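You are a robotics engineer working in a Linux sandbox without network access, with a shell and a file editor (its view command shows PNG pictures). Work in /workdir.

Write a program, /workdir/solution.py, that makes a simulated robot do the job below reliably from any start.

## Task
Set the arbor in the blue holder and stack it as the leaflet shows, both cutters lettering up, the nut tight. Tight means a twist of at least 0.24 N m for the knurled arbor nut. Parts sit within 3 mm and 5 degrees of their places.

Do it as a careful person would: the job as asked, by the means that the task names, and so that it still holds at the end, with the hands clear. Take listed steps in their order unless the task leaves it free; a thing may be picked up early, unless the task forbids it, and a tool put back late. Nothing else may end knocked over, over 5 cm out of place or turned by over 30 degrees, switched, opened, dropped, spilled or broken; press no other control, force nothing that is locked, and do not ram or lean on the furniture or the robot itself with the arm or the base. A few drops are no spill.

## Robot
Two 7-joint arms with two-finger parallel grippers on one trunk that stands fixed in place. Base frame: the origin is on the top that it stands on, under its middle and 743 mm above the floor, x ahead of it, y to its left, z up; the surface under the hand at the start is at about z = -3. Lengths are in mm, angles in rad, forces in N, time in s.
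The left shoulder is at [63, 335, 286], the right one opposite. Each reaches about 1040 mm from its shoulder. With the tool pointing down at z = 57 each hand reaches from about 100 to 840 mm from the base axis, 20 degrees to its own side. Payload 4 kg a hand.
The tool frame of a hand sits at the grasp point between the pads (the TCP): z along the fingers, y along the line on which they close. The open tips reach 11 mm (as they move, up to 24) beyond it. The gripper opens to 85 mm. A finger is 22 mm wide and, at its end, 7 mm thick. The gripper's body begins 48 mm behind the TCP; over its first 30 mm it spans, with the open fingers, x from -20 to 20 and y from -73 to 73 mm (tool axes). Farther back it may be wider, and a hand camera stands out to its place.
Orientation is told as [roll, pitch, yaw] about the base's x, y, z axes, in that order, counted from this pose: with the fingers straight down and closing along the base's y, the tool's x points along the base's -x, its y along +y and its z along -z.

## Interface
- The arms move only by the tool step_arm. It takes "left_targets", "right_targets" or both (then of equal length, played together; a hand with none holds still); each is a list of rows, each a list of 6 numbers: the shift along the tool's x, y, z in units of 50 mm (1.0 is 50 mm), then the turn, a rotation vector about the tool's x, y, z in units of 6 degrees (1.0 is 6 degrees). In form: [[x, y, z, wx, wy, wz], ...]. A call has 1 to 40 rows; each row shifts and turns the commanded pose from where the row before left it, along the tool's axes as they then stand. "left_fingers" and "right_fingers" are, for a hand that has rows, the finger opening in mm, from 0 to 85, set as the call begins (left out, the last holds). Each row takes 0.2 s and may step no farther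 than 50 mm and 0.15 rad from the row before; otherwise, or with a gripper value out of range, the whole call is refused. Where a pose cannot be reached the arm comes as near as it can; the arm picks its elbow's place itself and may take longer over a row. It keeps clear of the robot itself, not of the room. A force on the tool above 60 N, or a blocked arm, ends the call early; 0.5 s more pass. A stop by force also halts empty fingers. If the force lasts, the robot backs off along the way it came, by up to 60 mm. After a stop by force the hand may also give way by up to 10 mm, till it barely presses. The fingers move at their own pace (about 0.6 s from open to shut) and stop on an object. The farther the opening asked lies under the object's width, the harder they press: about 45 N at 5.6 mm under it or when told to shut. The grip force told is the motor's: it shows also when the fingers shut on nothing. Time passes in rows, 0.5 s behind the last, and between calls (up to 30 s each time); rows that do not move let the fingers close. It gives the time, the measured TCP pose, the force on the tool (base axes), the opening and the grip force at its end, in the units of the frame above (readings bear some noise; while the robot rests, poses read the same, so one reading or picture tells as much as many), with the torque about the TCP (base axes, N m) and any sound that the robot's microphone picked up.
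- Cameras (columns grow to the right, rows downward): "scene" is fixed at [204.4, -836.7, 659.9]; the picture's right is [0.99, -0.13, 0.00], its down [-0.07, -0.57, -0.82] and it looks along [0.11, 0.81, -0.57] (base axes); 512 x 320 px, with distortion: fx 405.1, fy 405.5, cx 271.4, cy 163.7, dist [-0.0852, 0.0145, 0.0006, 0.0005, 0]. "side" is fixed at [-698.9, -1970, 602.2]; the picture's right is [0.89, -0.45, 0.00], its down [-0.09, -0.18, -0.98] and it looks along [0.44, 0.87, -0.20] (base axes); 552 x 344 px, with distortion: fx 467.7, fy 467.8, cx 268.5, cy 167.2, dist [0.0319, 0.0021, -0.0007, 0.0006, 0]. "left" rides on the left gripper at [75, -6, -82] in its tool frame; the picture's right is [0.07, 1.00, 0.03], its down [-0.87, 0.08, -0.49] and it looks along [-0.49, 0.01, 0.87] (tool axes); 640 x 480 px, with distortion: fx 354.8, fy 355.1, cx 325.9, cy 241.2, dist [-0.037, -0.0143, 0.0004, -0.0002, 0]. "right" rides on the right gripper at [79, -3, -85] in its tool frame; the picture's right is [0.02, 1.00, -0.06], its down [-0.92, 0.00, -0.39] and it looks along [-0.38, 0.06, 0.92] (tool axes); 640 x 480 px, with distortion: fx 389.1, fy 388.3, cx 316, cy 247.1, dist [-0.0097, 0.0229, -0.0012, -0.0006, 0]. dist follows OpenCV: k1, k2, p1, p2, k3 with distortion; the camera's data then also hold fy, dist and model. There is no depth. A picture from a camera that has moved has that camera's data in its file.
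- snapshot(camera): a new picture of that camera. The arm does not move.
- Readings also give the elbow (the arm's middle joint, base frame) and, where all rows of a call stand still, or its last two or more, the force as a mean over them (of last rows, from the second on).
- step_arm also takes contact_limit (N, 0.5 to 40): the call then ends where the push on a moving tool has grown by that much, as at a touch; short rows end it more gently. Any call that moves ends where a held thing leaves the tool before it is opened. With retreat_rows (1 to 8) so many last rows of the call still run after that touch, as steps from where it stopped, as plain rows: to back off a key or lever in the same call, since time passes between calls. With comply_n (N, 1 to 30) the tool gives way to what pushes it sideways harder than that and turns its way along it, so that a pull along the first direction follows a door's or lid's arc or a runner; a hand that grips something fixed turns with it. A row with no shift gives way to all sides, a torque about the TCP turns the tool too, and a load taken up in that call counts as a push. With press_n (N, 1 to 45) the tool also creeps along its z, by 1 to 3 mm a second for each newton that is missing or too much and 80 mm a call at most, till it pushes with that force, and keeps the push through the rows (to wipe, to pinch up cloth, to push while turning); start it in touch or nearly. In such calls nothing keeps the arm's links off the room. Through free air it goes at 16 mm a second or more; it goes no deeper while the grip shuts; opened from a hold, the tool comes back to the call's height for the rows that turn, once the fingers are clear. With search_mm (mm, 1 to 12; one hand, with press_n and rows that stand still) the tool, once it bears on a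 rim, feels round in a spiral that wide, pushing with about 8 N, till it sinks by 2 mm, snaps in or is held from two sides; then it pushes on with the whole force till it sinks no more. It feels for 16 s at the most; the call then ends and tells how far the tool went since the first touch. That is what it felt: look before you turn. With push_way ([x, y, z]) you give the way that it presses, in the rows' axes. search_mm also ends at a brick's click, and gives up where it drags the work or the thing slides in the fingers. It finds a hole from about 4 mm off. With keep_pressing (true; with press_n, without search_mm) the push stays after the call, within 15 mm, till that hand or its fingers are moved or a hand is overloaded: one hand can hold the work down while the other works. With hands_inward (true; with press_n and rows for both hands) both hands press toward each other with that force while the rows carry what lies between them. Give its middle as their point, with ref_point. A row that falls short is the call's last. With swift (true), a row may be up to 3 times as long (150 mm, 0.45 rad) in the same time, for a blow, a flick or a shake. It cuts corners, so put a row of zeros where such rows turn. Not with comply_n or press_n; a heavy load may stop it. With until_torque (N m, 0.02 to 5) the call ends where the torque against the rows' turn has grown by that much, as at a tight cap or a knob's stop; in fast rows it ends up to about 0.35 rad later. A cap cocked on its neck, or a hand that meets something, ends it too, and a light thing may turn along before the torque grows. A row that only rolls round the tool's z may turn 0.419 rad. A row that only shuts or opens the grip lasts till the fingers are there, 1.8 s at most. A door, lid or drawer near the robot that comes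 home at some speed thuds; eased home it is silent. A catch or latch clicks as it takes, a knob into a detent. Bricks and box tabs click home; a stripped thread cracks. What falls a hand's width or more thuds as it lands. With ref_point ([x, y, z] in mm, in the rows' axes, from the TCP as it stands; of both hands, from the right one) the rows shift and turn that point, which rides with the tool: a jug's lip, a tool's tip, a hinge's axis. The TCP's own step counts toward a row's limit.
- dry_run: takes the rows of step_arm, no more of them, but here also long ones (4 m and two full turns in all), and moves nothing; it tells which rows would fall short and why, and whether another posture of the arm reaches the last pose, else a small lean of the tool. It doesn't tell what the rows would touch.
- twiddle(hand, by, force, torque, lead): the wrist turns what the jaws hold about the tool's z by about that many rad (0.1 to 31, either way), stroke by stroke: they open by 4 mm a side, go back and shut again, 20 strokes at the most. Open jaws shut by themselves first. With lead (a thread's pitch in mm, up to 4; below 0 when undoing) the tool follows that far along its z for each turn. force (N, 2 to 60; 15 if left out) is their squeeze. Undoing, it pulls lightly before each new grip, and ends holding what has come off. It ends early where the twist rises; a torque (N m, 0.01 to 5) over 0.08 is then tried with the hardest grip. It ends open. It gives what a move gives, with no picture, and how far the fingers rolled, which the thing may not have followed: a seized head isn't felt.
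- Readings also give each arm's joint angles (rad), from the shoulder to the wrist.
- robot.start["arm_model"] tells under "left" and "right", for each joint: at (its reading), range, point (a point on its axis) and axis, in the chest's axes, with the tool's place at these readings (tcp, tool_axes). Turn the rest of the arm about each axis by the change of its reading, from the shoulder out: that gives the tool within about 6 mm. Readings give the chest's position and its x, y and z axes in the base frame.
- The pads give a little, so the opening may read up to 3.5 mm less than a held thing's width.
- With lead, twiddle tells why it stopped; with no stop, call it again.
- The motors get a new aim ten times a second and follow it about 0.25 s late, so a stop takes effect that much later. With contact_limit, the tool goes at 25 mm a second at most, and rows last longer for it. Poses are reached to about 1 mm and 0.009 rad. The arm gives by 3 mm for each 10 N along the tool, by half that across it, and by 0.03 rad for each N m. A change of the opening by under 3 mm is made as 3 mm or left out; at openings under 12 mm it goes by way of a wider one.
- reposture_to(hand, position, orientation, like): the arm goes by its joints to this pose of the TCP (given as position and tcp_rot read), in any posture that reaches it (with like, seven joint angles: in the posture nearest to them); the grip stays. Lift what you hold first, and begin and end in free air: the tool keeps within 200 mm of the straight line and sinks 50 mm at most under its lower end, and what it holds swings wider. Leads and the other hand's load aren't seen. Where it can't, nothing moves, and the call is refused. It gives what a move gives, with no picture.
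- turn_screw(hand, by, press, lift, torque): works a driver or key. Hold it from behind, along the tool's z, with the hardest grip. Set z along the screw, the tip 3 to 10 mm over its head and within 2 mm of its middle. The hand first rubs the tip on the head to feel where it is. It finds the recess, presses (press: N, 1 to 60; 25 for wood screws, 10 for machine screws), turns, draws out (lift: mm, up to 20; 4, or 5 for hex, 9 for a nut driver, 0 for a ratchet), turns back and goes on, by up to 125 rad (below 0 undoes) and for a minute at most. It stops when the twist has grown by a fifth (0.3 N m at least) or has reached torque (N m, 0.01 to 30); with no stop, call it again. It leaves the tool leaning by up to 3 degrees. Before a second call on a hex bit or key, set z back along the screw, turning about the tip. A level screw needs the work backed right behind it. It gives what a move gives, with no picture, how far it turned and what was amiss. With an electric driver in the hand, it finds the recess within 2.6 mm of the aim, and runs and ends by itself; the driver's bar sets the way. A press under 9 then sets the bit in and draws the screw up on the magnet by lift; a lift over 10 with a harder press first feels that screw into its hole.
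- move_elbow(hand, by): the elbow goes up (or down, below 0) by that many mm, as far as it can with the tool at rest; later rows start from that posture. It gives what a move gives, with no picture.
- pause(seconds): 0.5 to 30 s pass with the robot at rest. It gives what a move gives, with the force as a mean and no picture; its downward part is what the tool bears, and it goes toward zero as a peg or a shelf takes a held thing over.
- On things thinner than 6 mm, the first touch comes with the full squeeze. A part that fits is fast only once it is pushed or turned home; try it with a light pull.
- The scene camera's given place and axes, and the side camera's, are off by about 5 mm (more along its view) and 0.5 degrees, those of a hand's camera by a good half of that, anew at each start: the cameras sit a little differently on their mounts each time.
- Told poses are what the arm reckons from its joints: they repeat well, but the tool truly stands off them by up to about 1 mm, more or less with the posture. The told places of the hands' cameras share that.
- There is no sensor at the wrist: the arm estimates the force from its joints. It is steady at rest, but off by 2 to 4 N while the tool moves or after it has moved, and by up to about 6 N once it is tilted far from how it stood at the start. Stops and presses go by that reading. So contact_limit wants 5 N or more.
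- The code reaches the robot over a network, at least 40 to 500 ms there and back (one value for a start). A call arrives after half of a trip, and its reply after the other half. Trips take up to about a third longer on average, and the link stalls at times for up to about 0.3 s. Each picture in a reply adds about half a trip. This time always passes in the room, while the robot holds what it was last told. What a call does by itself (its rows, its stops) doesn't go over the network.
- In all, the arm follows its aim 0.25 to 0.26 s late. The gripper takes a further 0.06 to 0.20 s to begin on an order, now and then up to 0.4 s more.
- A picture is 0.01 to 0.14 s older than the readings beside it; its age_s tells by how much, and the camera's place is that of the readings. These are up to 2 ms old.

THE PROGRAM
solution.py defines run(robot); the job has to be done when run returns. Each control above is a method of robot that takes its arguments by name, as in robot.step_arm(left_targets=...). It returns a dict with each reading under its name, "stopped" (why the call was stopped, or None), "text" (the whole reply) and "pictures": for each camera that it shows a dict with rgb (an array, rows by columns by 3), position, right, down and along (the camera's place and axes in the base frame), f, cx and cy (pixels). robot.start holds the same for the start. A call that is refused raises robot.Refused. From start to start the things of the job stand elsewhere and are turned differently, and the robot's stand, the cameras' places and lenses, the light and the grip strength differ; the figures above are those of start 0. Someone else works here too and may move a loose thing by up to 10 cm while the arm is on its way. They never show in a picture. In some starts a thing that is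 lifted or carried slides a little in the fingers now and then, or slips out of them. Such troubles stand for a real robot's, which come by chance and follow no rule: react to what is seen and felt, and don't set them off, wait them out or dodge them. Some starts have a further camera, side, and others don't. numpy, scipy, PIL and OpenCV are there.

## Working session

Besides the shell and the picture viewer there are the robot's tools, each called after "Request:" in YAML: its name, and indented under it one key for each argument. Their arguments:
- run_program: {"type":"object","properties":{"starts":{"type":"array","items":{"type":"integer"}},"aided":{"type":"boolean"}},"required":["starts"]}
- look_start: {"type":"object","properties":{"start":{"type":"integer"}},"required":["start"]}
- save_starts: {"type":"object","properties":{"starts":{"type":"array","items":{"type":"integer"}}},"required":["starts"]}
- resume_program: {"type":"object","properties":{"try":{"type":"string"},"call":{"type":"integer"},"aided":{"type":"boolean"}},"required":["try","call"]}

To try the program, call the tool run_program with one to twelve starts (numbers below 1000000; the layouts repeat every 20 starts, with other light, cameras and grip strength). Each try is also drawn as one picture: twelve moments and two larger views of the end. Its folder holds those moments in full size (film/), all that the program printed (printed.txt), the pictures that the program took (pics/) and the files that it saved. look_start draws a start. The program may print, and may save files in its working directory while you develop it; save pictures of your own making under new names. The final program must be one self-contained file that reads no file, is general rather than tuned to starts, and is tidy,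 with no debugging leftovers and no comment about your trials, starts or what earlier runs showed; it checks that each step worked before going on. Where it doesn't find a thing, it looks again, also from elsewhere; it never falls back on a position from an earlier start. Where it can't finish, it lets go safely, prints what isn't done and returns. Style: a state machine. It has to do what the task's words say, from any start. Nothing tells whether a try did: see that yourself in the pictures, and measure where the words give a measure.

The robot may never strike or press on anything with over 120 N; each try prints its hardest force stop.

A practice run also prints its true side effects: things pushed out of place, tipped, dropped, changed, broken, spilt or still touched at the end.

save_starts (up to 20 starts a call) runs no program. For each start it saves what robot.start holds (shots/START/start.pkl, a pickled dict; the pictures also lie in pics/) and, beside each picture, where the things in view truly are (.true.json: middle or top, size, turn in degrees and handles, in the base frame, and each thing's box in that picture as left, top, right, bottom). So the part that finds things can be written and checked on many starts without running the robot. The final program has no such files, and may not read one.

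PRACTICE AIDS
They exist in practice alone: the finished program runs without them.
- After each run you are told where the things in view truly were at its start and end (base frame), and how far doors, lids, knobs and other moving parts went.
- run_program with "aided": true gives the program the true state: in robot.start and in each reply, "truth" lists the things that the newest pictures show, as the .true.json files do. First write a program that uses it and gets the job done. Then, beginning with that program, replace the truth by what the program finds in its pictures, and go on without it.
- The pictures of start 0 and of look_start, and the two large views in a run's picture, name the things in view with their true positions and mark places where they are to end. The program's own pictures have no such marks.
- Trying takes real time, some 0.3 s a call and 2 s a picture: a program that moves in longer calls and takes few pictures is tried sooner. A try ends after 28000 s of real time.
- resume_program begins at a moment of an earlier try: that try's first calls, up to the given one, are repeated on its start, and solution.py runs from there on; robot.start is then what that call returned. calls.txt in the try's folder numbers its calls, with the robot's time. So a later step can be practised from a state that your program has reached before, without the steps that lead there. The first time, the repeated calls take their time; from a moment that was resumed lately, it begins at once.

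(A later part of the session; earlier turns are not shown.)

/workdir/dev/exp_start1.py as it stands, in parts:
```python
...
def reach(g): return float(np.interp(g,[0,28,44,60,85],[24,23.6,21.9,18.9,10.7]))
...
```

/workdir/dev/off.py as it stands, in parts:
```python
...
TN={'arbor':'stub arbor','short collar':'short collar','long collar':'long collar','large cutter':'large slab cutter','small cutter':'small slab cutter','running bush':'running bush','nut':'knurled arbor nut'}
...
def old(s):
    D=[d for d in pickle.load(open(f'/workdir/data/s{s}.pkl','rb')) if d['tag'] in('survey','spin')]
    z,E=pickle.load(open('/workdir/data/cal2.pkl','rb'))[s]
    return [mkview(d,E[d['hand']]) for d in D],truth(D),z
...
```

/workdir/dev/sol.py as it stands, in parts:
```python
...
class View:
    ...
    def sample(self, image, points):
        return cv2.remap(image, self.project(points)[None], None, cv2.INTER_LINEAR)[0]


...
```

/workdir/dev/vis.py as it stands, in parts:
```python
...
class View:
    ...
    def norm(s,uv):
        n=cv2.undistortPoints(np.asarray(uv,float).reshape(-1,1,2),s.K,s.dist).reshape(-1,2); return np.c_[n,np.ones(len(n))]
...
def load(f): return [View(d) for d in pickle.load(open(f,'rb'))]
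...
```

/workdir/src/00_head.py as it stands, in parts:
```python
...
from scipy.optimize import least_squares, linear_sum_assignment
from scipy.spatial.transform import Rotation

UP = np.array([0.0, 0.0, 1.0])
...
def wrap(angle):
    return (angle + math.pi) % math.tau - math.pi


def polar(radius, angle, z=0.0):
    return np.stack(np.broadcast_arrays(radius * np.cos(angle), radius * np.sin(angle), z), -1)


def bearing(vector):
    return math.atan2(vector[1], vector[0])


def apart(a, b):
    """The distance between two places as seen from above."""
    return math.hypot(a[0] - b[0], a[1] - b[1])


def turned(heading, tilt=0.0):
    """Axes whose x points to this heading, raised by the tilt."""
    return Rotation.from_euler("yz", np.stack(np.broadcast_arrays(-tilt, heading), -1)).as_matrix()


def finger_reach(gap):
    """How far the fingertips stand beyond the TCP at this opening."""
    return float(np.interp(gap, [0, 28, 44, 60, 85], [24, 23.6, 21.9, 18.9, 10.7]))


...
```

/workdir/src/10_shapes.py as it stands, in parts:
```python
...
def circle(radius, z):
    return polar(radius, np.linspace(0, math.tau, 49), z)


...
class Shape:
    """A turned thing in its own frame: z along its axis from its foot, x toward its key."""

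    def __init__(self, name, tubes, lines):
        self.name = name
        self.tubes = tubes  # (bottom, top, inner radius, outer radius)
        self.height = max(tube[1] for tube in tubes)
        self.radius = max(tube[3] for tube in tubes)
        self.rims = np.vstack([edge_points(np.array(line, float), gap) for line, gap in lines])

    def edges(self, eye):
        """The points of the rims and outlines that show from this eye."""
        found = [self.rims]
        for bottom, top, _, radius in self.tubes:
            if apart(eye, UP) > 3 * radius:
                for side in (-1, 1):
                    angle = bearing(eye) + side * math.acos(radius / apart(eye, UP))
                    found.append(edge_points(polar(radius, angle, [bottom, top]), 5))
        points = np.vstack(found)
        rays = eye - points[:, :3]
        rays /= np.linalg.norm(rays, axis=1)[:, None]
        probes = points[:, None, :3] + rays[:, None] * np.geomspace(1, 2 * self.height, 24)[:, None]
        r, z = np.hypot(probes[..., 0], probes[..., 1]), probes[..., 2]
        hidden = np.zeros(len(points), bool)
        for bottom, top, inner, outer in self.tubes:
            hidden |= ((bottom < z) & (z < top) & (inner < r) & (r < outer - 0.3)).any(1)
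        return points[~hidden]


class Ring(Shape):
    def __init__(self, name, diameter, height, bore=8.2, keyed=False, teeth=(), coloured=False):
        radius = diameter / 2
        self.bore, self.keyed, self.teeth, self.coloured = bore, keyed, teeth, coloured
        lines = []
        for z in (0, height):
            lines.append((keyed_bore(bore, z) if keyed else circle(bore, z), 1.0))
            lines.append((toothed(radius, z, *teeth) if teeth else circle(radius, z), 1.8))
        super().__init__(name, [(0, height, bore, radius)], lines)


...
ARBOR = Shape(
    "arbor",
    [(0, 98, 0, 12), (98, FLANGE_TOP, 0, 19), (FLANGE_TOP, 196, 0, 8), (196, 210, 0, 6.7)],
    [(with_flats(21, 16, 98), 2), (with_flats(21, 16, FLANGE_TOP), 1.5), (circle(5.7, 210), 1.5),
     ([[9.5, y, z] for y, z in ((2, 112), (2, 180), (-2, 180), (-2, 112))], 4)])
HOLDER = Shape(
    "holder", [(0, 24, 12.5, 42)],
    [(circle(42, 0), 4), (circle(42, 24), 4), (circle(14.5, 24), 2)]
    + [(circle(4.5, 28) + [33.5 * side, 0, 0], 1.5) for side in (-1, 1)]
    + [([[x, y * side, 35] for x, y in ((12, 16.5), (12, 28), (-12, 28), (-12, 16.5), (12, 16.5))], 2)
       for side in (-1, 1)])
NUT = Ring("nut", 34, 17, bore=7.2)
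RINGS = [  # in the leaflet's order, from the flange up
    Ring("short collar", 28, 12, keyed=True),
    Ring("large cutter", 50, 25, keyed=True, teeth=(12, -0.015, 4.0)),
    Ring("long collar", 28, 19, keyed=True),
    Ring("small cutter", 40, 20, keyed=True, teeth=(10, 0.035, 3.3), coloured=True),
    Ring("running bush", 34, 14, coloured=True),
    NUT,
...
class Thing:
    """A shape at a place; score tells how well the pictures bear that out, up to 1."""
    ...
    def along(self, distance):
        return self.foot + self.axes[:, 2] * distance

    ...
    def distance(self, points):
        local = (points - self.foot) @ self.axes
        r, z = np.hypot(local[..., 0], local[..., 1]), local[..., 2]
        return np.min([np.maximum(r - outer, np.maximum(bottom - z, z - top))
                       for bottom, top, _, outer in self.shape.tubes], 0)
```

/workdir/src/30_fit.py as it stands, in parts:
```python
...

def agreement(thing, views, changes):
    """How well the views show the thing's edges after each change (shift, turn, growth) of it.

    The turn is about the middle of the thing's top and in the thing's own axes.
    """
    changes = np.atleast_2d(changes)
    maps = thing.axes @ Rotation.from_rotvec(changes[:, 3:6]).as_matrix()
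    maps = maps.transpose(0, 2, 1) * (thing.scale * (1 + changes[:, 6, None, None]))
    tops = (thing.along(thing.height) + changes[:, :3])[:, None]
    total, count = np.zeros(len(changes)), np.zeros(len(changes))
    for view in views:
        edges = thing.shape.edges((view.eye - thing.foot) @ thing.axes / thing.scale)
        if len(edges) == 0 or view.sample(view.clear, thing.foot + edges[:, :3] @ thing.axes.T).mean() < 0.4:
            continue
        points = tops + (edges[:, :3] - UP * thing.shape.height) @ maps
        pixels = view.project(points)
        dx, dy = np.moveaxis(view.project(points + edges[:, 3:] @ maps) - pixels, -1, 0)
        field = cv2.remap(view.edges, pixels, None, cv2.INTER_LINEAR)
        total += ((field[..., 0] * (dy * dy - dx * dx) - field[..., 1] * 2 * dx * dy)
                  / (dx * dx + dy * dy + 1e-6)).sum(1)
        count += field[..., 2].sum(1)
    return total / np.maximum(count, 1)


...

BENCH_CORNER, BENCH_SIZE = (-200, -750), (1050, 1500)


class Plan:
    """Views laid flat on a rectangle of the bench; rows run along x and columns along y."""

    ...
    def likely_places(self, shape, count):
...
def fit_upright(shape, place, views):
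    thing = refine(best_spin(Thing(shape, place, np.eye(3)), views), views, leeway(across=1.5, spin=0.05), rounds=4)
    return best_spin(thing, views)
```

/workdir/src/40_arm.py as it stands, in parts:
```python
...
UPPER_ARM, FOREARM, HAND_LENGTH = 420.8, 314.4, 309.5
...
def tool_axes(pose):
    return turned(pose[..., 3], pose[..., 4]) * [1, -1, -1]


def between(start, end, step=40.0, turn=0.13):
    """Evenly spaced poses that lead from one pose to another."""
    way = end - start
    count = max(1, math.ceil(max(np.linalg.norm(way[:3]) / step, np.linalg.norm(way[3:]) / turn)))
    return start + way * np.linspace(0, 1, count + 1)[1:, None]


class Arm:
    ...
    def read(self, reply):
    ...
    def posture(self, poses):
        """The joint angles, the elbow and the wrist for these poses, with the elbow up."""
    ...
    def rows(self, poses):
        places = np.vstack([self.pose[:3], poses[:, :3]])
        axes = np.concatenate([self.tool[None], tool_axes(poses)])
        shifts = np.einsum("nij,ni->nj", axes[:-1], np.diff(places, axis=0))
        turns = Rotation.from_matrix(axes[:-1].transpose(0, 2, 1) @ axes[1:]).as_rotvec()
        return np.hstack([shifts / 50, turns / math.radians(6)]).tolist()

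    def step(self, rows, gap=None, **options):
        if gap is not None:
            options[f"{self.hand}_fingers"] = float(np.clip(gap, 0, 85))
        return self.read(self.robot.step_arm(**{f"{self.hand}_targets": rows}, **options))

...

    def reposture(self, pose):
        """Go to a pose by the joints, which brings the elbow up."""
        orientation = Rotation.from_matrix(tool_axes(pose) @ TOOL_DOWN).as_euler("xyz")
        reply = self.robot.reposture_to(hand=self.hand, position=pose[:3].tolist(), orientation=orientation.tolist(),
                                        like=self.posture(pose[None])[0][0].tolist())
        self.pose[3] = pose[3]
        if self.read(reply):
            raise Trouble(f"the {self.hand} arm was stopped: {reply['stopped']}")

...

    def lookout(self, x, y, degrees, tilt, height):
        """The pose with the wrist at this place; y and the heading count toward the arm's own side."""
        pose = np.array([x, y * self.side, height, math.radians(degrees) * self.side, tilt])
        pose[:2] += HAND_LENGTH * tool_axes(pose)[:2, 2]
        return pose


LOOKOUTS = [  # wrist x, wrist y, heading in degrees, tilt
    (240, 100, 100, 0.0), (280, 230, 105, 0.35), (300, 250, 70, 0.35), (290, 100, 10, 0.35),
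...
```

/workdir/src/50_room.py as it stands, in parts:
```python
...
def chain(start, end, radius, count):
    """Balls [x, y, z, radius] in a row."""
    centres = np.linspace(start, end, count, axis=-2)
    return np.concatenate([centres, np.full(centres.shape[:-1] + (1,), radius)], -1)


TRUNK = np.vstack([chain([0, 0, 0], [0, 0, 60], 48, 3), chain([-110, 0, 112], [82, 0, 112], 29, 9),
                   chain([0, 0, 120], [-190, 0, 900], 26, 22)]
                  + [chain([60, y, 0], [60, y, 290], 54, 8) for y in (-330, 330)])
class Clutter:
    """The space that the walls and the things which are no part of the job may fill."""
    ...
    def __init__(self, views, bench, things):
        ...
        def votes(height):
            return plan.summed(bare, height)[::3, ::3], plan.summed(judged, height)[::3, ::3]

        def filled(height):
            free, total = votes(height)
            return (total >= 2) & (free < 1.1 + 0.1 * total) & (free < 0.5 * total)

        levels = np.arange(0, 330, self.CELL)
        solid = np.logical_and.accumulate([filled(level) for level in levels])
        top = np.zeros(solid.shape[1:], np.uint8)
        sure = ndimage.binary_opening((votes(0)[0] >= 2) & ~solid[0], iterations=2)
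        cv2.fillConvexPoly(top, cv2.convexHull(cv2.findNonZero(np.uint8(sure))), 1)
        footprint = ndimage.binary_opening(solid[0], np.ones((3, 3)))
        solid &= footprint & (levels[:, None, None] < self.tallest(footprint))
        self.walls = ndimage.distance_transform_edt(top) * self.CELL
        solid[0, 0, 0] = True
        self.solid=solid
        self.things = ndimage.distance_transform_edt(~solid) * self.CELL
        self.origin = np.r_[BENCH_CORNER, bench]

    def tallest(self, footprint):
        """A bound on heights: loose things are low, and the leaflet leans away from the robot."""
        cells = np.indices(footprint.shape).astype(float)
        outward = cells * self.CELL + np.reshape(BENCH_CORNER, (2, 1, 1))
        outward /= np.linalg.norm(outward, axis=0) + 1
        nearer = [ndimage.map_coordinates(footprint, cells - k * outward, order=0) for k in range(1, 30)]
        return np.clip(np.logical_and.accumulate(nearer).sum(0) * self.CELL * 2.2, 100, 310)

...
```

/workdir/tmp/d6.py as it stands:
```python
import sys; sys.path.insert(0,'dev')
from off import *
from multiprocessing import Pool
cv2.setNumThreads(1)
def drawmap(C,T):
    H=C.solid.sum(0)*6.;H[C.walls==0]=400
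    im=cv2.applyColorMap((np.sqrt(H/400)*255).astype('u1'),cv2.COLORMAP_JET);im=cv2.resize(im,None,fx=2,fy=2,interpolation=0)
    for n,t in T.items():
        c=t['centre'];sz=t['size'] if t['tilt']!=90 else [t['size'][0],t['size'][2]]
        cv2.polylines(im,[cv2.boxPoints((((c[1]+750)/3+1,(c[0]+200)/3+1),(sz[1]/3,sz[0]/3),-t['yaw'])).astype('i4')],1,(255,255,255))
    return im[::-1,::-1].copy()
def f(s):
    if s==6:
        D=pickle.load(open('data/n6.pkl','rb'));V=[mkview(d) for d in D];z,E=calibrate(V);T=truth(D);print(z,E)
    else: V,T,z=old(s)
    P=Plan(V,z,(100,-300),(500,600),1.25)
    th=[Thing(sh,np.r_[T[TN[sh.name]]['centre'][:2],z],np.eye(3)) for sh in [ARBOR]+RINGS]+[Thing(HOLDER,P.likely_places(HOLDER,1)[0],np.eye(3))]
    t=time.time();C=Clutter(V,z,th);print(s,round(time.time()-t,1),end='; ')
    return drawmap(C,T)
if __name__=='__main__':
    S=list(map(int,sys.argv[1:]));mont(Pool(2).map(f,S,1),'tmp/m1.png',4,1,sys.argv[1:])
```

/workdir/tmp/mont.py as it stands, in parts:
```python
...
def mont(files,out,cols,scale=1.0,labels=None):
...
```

View /workdir/tmp/m1.png

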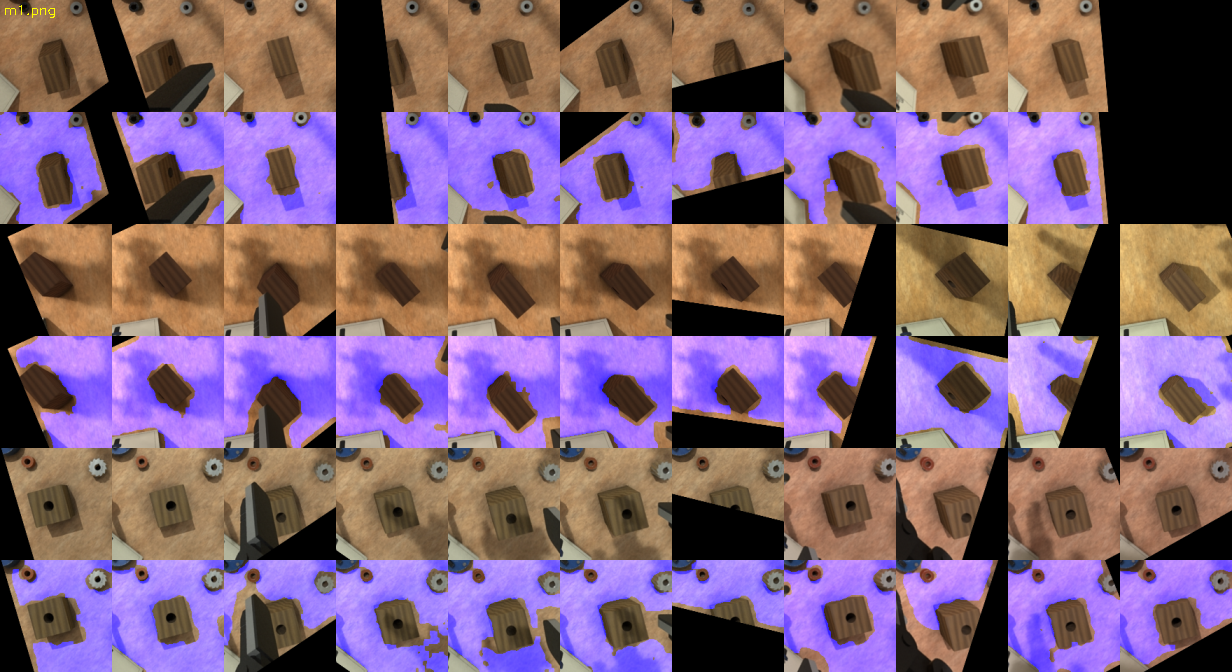

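```bash
cd /workdir && python3 - <<'E'
s=open('src/30_fit.py').read()
s+='''

def colourfulness(ring, views):
    """How much redder than blue a ring's top is."""
    face = ring.foot + circle((ring.shape.bore + ring.radius) / 2, ring.height) @ ring.axes.T
    colours = np.vstack([view.sample(view.rgb, face)[view.sample(view.clear, face) > 0] for view in views]) + 1.0
    return float(np.median(1 - colours[:, 2] / colours[:, 0])) if len(colours) else 0.0


def find(shapes, views, bench, taken=()):
    """Those of the shapes that the views show standing on the bench, away from the taken places."""
    plan = Plan(views, bench, BENCH_CORNER, BENCH_SIZE, 1.25)
    spots, fits, merits = [], {}, np.zeros((len(shapes), 5 * len(shapes)))
    for row, shape in enumerate(shapes):
        for place in plan.likely_places(shape, 5):
            fit = fit_upright(shape, place, views)
            if fit.score < SEEN or any(apart(fit.foot, other) < HOLDER.radius for other in taken):
                continue
            column = next((k for k, spot in enumerate(spots) if apart(spot, fit.foot) < 18), len(spots))
            spots[column:column + 1] = [fit.foot]
            doubtful = shape.colours and not shape.colours[0] < colourfulness(fit, views) < shape.colours[1]
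            fits[row, column], merits[row, column] = fit, fit.score - 0.2 * bool(doubtful)
    return {shapes[row]: fits[row, column] for row, column in zip(*linear_sum_assignment(-merits ** 3))
            if merits[row, column] >= SEEN}
'''
s=s.replace("BENCH_CORNER, BENCH_SIZE = (-200, -750), (1050, 1500)\n\n\n","")
s=s.replace("def agreement(","BENCH_CORNER, BENCH_SIZE = (-200, -750), (1050, 1500)\nSEEN = 0.26  # the least score of a thing that is really there\n\n\ndef agreement(",1)
s=s.replace('''        total += ((field[..., 0] * (dy * dy - dx * dx) - field[..., 1] * 2 * dx * dy)
                  / (dx * dx + dy * dy + 1e-6)).sum(1)
        count += field[..., 2].sum(1)
''','''        weight = (300 / np.linalg.norm(view.eye - thing.foot)) ** 2
        total += weight * ((field[..., 0] * (dy * dy - dx * dx) - field[..., 1] * 2 * dx * dy)
                           / (dx * dx + dy * dy + 1e-6)).sum(1)
        count += weight * field[..., 2].sum(1)
''')
open('src/30_fit.py','w').write(s)
s=open('src/10_shapes.py').read()
s=s.replace("teeth=(), coloured=False","teeth=(), colours=()").replace("self.teeth, self.coloured = bore, keyed, teeth, coloured","self.teeth, self.colours = bore, keyed, teeth, colours")
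s=s.replace("3.3), coloured=True","3.3)").replace("14, coloured=True","14, colours=(0.33, 1)").replace("bore=7.2)","bore=7.2, colours=(-1, 0.33))")
s=s.replace('''x toward its key."""
''','''x toward its key."""
    keyed, teeth, colours = True, (), ()
''')
open('src/10_shapes.py','w').write(s)

s=open('src/50_room.py').read()
a=s.index("        def filled(");b=s.index("        self.walls =")
s=s[:a]+'''        def vacant(height):
            free, total = votes(height)
            return free >= np.minimum(1.1 + 0.1 * total, 0.1 + 0.3 * total)

        free, total = votes(0)
        footprint = ndimage.binary_opening(~vacant(0) & (total >= 2), np.ones((3, 3)))
        levels = np.arange(0, 330, self.CELL)
        solid = np.logical_and.accumulate([footprint & ~vacant(level) for level in levels])
        solid &= levels[:, None, None] < self.tallest(footprint)
        top = np.uint8(ndimage.binary_opening(free >= 2, iterations=2))
        top[0, np.abs(BENCH_CORNER[1] + self.CELL * np.arange(top.shape[1])) < 380] = 1  # behind the robot
        cv2.fillConvexPoly(top, cv2.convexHull(cv2.findNonZero(top)), 1)
'''+s[b:]
s+='''

def hand_balls(gap):
    """Balls that fill the gripper, its camera and the wrist, in the tool's frame."""
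    half, tip = gap / 2, finger_reach(gap)
    balls = [chain([0, -28, -69], [0, 28, -69], 21, 3), chain([0, 0, -120], [0, 0, -HAND_LENGTH], 44, 6),
             chain([82, -22, -100], [82, 22, -100], 24, 3)]
    for side in (-1, 1):
        balls += [chain([x, side * (half + 4), tip - 4], [x, side * (half + 9), tip - 34], 4.5, 4) for x in (-7, 7)]
        balls.append(chain([0, side * (half + 10), tip - 50], [0, side * (47 + gap / 8), -62], 16, 3))
    return np.vstack(balls)


def placed(balls, poses):
    centres = poses[:, None, :3] + balls[:, :3] @ tool_axes(poses).transpose(0, 2, 1)
    return np.concatenate([centres, np.broadcast_to(balls[:, 3:], centres.shape[:2] + (1,))], -1)


def arm_balls(arm, poses, gap):
    _, elbow, wrist = arm.posture(poses)
    return np.concatenate([placed(hand_balls(gap), poses), chain(elbow, wrist, 52, 6)], 1)


def in_reach(joints):
    swing, lean, _, bend, _, pitch, roll = joints.T
    return (abs(swing) < 2.3) & (lean > -0.45) & (0.3 < bend) & (bend < 2.47) & (abs(pitch) < 1.95) & (abs(roll) < 2.8)


class Room:
    """The bench, all that stands on it, and the ways between."""

    def __init__(self, arms):
        self.arms = arms
        self.bench, self.clutter, self.things = None, None, {}

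    def clearance(self, arm, balls, skip=()):
        """For each set of balls, its least distance from all but the skipped shapes."""
        centres, radii = balls[..., :3], balls[..., 3]
        other = self.arms[self.arms[0] is arm]
        robot = np.vstack([TRUNK, arm_balls(other, other.rest[None], 85)[0, :12],
                           chain(other.shoulder, other.posture(other.rest[None])[1][0], 52, 8)])
        gaps = [self.clutter.distance(centres),
                (cdist(centres.reshape(-1, 3), robot[:, :3]) - robot[:, 3]).min(1).reshape(radii.shape)]
        gaps += [thing.distance(centres) for shape, thing in self.things.items() if shape not in skip]
        return ((np.min(gaps, 0) - radii) * np.interp(radii, [5, 16, 44], [2.5, 1, 0.6])).min(1)

    def route(self, arm, start, end, gap, load=None):
        """Poses that lead up, across and down from one pose to another, or None."""
        joints, _, wrists = arm.posture(np.array([start, end]))
        swings, spans = -arm.side * joints[:, 0], [apart(wrist, arm.shoulder) for wrist in wrists]
        turn = np.diff(swings - arm.side * (joints[:, 4] + joints[:, 6]))[0]
        end = np.r_[end[:3], start[3] + turn + wrap(end[3] - start[3] - turn), end[4]]
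        best, most = None, -math.inf
        for rise, bow in itertools.product((0, 40, 80, 130, 190), (0, 0.5, 1)):
            level = max(start[2], end[2]) + rise
            first, last = np.r_[start[:2], level, start[3:]], np.r_[end[:2], level, end[3:]]
            across = between(first, last, step=40 - 12 * bow)
            share = np.linspace(0, 1, len(across) + 1)[1:]
            arc = arm.shoulder + polar(np.interp(share, [0, 1], spans), np.interp(share, [0, 1], swings))
            across[:, :2] += bow * (arc - arm.posture(across)[2])[:, :2]
            path = np.vstack([between(start, first), across, between(last, end)])
            if in_reach(arm.posture(across)[0]).all():
                balls = arm_balls(arm, across, gap)
                if load:
                    balls = np.concatenate([balls, placed(load.balls(), across)], 1)
                room = min(self.clearance(arm, balls, [load and load.shape]).min(), 20) - rise / 50 - bow
                if room > most:
                    best, most = path, room
        return best
'''
open('src/50_room.py','w').write(s)
s=open('src/10_shapes.py').read()
s+='''
    def balls(self):
        return np.vstack([chain(self.along(bottom), self.along(top), outer, 2 + int((top - bottom) / 25))
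                          for bottom, top, _, outer in self.shape.tubes])

    def moved(self, origin, axes):
        """Where it is when the frame that it is given in stands at this origin with these axes."""
        return replace(self, foot=origin + axes @ self.foot, axes=axes @ self.axes)

    def within(self, origin, axes):
        return self.moved(-axes.T @ origin, axes.T)
'''
open('src/10_shapes.py','w').write(s)
s=open('src/00_head.py').read()
s=s.replace("from scipy.spatial.transform","from scipy.spatial.distance import cdist\nfrom scipy.spatial.transform")
open('src/00_head.py','w').write(s)
s=open('src/40_arm.py').read()
s=s.replace('''    def reposture(self''','''    def feel(self, pose, limit):
        """Go slowly toward a pose; tells whether something was met on the way."""
        poses = between(self.pose, pose, step=max(4.0, np.linalg.norm(pose[:3] - self.pose[:3]) / 36))
        return bool(self.step(self.rows(poses) + [[0.0] * 6] * 2, contact_limit=limit))

    def can_pass(self, poses):
        """Whether the robot itself finds all of these poses in reach, one after another."""
        text = self.robot.dry_run(**{f"{self.hand}_targets": self.rows(poses)})["text"]
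        dbg('dry', text[:300])
        return "fall short" not in text

    def raise_elbow(self):
        lack = self.posture(self.pose[None])[1][0, 2] - self.elbow[2]
        if lack > 15:
            self.read(self.robot.move_elbow(hand=self.hand, by=float(lack)))

    def reposture(self''')
s=s.replace("def lookout(self, x, y, degrees, tilt, height)","def lookout(self, x, y, height, degrees, tilt)")
s=s[:s.index("LOOKOUTS")]+'''LOOKOUTS = [  # wrist x, wrist y, height of the TCP, heading in degrees, tilt
    (240, 100, 430, 100, 0.0), (280, 210, 400, 105, 0.4), (290, 220, 400, 70, 0.4), (240, 100, 370, 10, 0.55),
    (280, 60, 310, 0, 0.0), (270, 240, 400, -40, 0.0), (300, 300, 420, -90, 0.1), (350, 170, 350, -100, 0.55),
    (380, 250, 400, -150, 0.0), (300, 170, 370, -170, 0.5),
]
'''
open('src/40_arm.py','w').write(s)
E
cat > src/60_grip.py <<'E'


# ---------------------------------------------------------------- choosing a grip

ARBOR_SINKS = 72  # how far the arbor's foot lies under the bench's top once it is seated
TILTS = (0.0, 0.3, -0.3, 0.62)


def grip_width(thing):
    return 16 * thing.scale if thing.shape is ARBOR else 2 * thing.radius


def grip_pose(thing, heading, tilt):
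    """The pose in which the pads lie on both sides of an upright thing."""
    lowest, middle = (160, 174) if thing.shape is ARBOR else (max(2.5, thing.height - 17), thing.height / 2 + 2)
    tips = lowest + 11 * abs(math.sin(tilt))
    pose = np.r_[thing.foot + polar(math.tan(tilt) * (middle - tips), heading, tips), heading, tilt]
    pose[:3] -= tool_axes(pose)[:, 2] * finger_reach(grip_width(thing))
    return pose


def delivery_pose(load, goal):
    """The pose that brings a load, given in the tool's frame, to the goal."""
    axes = goal.axes @ load.axes.T
    pose = np.r_[goal.foot, bearing(axes[:, 1]) + math.pi / 2, math.atan2(axes[2, 0], -axes[2, 2])]
    pose[:3] -= tool_axes(pose) @ load.foot
    return pose


def raised(poses, by):
    return poses + np.multiply.outer(by, [0, 0, 1, 0, 0])


def standoff(poses, arbor, gap):
    """How far above each pose the hand has to stop to keep its body off the arbor."""
    rises = np.arange(60, -1, -1.5)
    body = hand_balls(gap)[:12]
    clear = [(arbor.distance(placed(body, raised(poses, rise))[..., :3]) - body[:, 3]).min(1) > 3 for rise in rises]
    return rises[np.maximum(np.logical_and.accumulate(clear).sum(0) - 1, 0)]


@dataclass
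class Grip:
    """One way to take a thing and bring it to a goal."""
    cost: float
    arm: Arm
    pick: np.ndarray
    opening: float
    goal: Thing


def effort(room, arm, poses, gap, rises, skip):
    """For each pose, how awkward it is to come straight down to it; infinite if out of reach."""
    room_left, strain = np.full(len(poses), 25.0), np.zeros(len(poses))
    for rise in rises:
        above = raised(poses, rise)
        joints = arm.posture(above)[0]
        room_left = np.minimum(room_left, room.clearance(arm, arm_balls(arm, above, gap), skip))
        limits = np.maximum(np.abs(joints[:, 6]) - 2.2, 0) + 2 * np.maximum(np.abs(joints[:, 3] - 1.5) - 0.75, 0)
        strain = np.maximum(strain, np.where(in_reach(joints), 10 * limits + 2 * np.abs(joints[:, 4]), np.inf))
    return strain + (25 - room_left) ** 2 / 15


def grips(room, thing, goals):
    """The ways to bring a thing to one of the goals, the best first."""
    width, found = grip_width(thing), []
    on_arbor = thing.shape is not ARBOR and apart(goals[0].foot, room.things[HOLDER].foot) < 10
    headings = thing.yaw + np.radians(np.arange(0, 360, 12))
    if thing.shape is ARBOR:  # the pads must not come on the key
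        headings = headings[np.abs(np.sin(headings - thing.yaw)) < 0.45]
    tilts = TILTS[:1] if thing.shape is NUT and on_arbor else TILTS
    picks = np.array([grip_pose(thing, heading, tilt) for heading in headings for tilt in tilts])
    loads = [thing.within(pick[:3], tool_axes(pick)) for pick in picks]
    for arm in room.arms:
        openings = [width + 26, width + 12]
        taking = np.array([effort(room, arm, picks, opening, (0, 25, 60, 110, 160), [thing.shape]) + extra
                           for opening, extra in zip(openings, (0, 4))])
        for goal in goals:
            puts = np.array([delivery_pose(load, goal) for load in loads])
            short = standoff(puts, room.things[ARBOR], width) if on_arbor else np.zeros(len(puts))
            beside = [shape for shape, other in room.things.items() if apart(other.foot, goal.foot) < 10]
            putting = effort(room, arm, raised(puts, short), width + 16, (0, 60, 130), beside + [thing.shape])
            costs = taking.min(0) + putting + 20 * np.abs(picks[:, 4]) + 0.1 * short
            found += [Grip(cost, arm, pick, openings[choice], goal)
                      for cost, pick, choice in zip(costs, picks, taking.argmin(0)) if cost < np.inf]
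    return sorted(found, key=lambda grip: grip.cost)
E
cat > tmp/p1.py <<'E'
import sys; sys.path.insert(0,'dev')
from off import *
from d6 import drawmap
from multiprocessing import Pool
cv2.setNumThreads(1)
class Rb: start=pickle.load(open('shots/1/start.pkl','rb'))
def f(s):
    V,T,z=old(s);t=time.time();F=find([HOLDER,ARBOR]+RINGS,V,z);t1=time.time()-t
    room=Room([Arm(Rb,h) for h in('left','right')]);room.things=dict(F);room.bench=z;room.clutter=Clutter(V,z,F.values())
    o=f'{s} n{len(F)} err %.1f col %.2f %.2f'%(max(apart(f.foot,T[TN[k.name]]['centre']) for k,f in F.items() if k is not HOLDER),colourfulness(F[RINGS[4]],V),colourfulness(F[NUT],V))
    H=F[HOLDER];seat=z+38;t=time.time()
    for sh in [ARBOR]+RINGS:
        if sh is ARBOR: goals=[Thing(sh,H.foot-UP*72,turned(H.yaw+k*math.pi)) for k in(0,1)]
        else: goals=[Thing(sh,np.r_[H.foot[:2],seat],turned(room.things[ARBOR].yaw+k)) for k in range(1 if sh.keyed else 6)];seat+=sh.height
        G=grips(room,F[sh],goals)
        if G: g=G[0];o+=f' | {g.arm.hand[0]} {g.cost:.0f} t{g.pick[4]} {g.opening-grip_width(F[sh]):.0f}';room.things[sh]=g.goal
        else: o+=' | NONE'
    print(o,f'{t1:.0f}s {time.time()-t:.0f}s',flush=True)
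    return drawmap(room.clutter,T)
S=list(range(1,21));mont(Pool(2).map(f,S,1),'tmp/m1.png',5,.7,list(map(str,S)))
E
./build.sh; export OMP_NUM_THREADS=1 OPENBLAS_NUM_THREADS=1; python3 tmp/p1.py
```

```text
844 solution.py
2 n8 err 1.3 col 0.67 0.05 | l 0 t0.0 26 | r 11 t-0.3 26 | l 2 t0.0 26 | r 0 t0.0 26 | l 6 t0.0 26 | r 7 t-0.3 26 | l 0 t0.0 26 16s 1s
1 n8 err 0.9 col 0.72 0.04 | r 0 t0.0 26 | r 10 t0.3 26 | l 2 t0.0 26 | r 6 t0.0 26 | l 7 t-0.3 26 | l 6 t-0.3 26 | r 0 t0.0 26 16s 1s
3 n8 err 1.7 col 0.49 0.00 | r 1 t0.0 26 | l 6 t0.0 26 | l 2 t0.0 26 | l 0 t0.0 26 | r 0 t0.0 26 | l 4 t0.0 26 | l 0 t0.0 26 15s 1s
4 n8 err 1.1 col 0.54 0.14 | l 0 t0.0 26 | r 11 t-0.3 26 | r 9 t-0.3 26 | l 32 t-0.3 26 | l 0 t0.0 26 | r 0 t0.0 26 | l 0 t0.0 26 16s 1s
5 n8 err 1.1 col 0.55 -0.03 | r 0 t0.0 26 | l 3 t0.0 26 | l 2 t0.0 26 | l 0 t0.0 26 | l 0 t0.0 26 | r 7 t0.3 26 | r 0 t0.0 26 16s 1s
6 n8 err 0.7 col 0.50 0.06 | r 0 t0.0 26 | l 3 t0.0 26 | l 2 t0.0 26 | r 10 t-0.3 26 | r 1 t0.0 26 | r 0 t0.0 26 | r 0 t0.0 26 17s 1s
7 n8 err 0.7 col 0.53 0.02 | l 0 t0.0 26 | l 3 t0.0 26 | l 2 t0.0 26 | r 0 t0.0 26 | r 0 t0.0 26 | l 0 t0.0 26 | l 0 t0.0 26 16s 1s
8 n8 err 1.6 col 0.52 0.01 | r 0 t0.0 26 | l 12 t-0.3 26 | l 8 t-0.3 26 | l 2 t0.0 26 | r 0 t0.0 26 | r 0 t0.0 26 | l 3 t0.0 26 17s 1s
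9 n8 err 0.7 col 0.73 0.07 | r 0 t0.0 26 | l 10 t-0.3 26 | l 2 t0.0 26 | l 0 t0.0 26 | r 2 t0.0 26 | l 2 t0.0 26 | l 0 t0.0 26 16s 1s
10 n8 err 0.9 col 0.76 0.09 | r 0 t0.0 26 | l 7 t0.0 26 | r 2 t0.0 26 | l 5 t0.0 26 | l 1 t0.0 26 | l 24 t-0.3 26 | r 23 t0.0 26 17s 1s
11 n8 err 1.0 col 0.64 0.09 | r 0 t0.0 26 | r 5 t0.0 26 | r 2 t0.0 26 | r 11 t-0.3 26 | r 0 t0.0 26 | l 7 t-0.3 26 | l 0 t0.0 26 15s 1s
12 n8 err 0.7 col 0.63 0.04 | l 0 t0.0 26 | l 3 t0.0 26 | l 2 t0.0 26 | r 8 t-0.3 26 | l 2 t0.0 26 | r 0 t0.0 26 | l 0 t0.0 26 15s 1s
13 n8 err 1.0 col 0.67 0.07 | l 19 t-0.3 12 | r 3 t0.0 26 | r 2 t0.0 26 | r 0 t0.0 26 | r 1 t0.0 26 | r 0 t0.0 26 | r 0 t0.0 26 16s 1s
14 n8 err 0.9 col 0.69 0.08 | l 0 t0.0 26 | l 4 t0.0 26 | l 5 t0.0 26 | l 51 t0.0 26 | l 0 t0.0 26 | r 0 t0.0 26 | l 0 t0.0 26 16s 1s
15 n8 err 1.3 col 0.66 0.17 | l 0 t0.0 26 | r 3 t0.0 26 | l 2 t0.0 26 | l 0 t0.0 26 | r 1 t0.0 26 | l 0 t0.0 26 | r 10 t0.0 26 15s 1s
16 n8 err 1.1 col 0.66 0.03 | r 0 t0.0 26 | l 3 t0.0 26 | l 3 t0.0 26 | r 10 t0.0 26 | l 0 t0.0 26 | r 8 t-0.3 26 | l 0 t0.0 26 15s 1s
17 n8 err 1.3 col 0.68 -0.04 | r 1 t0.0 26 | r 3 t0.0 26 | r 9 t-0.3 26 | r 0 t0.0 26 | l 0 t0.0 26 | r 7 t-0.3 26 | l 0 t0.0 26 14s 1s
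18 n8 err 1.1 col 0.59 0.10 | r 0 t0.0 26 | r 21 t-0.3 26 | l 2 t0.0 26 | l 8 t0.0 26 | l 0 t0.0 26 | r 7 t-0.3 26 | l 2 t0.0 26 13s 1s
19 n8 err 1.0 col 0.61 -0.04 | l 2 t0.0 26 | l 3 t0.0 26 | l 2 t0.0 26 | l 0 t0.0 26 | l 0 t0.0 26 | l 0 t0.0 26 | l 23 t0.0 26 14s 1s
20 n8 err 1.8 col 0.53 0.00 | r 0 t0.0 26 | l 3 t0.0 26 | r 2 t0.0 26 | l 0 t0.0 26 | r 2 t0.0 26 | l 6 t-0.3 26 | l 0 t0.0 26 14s 1s
```

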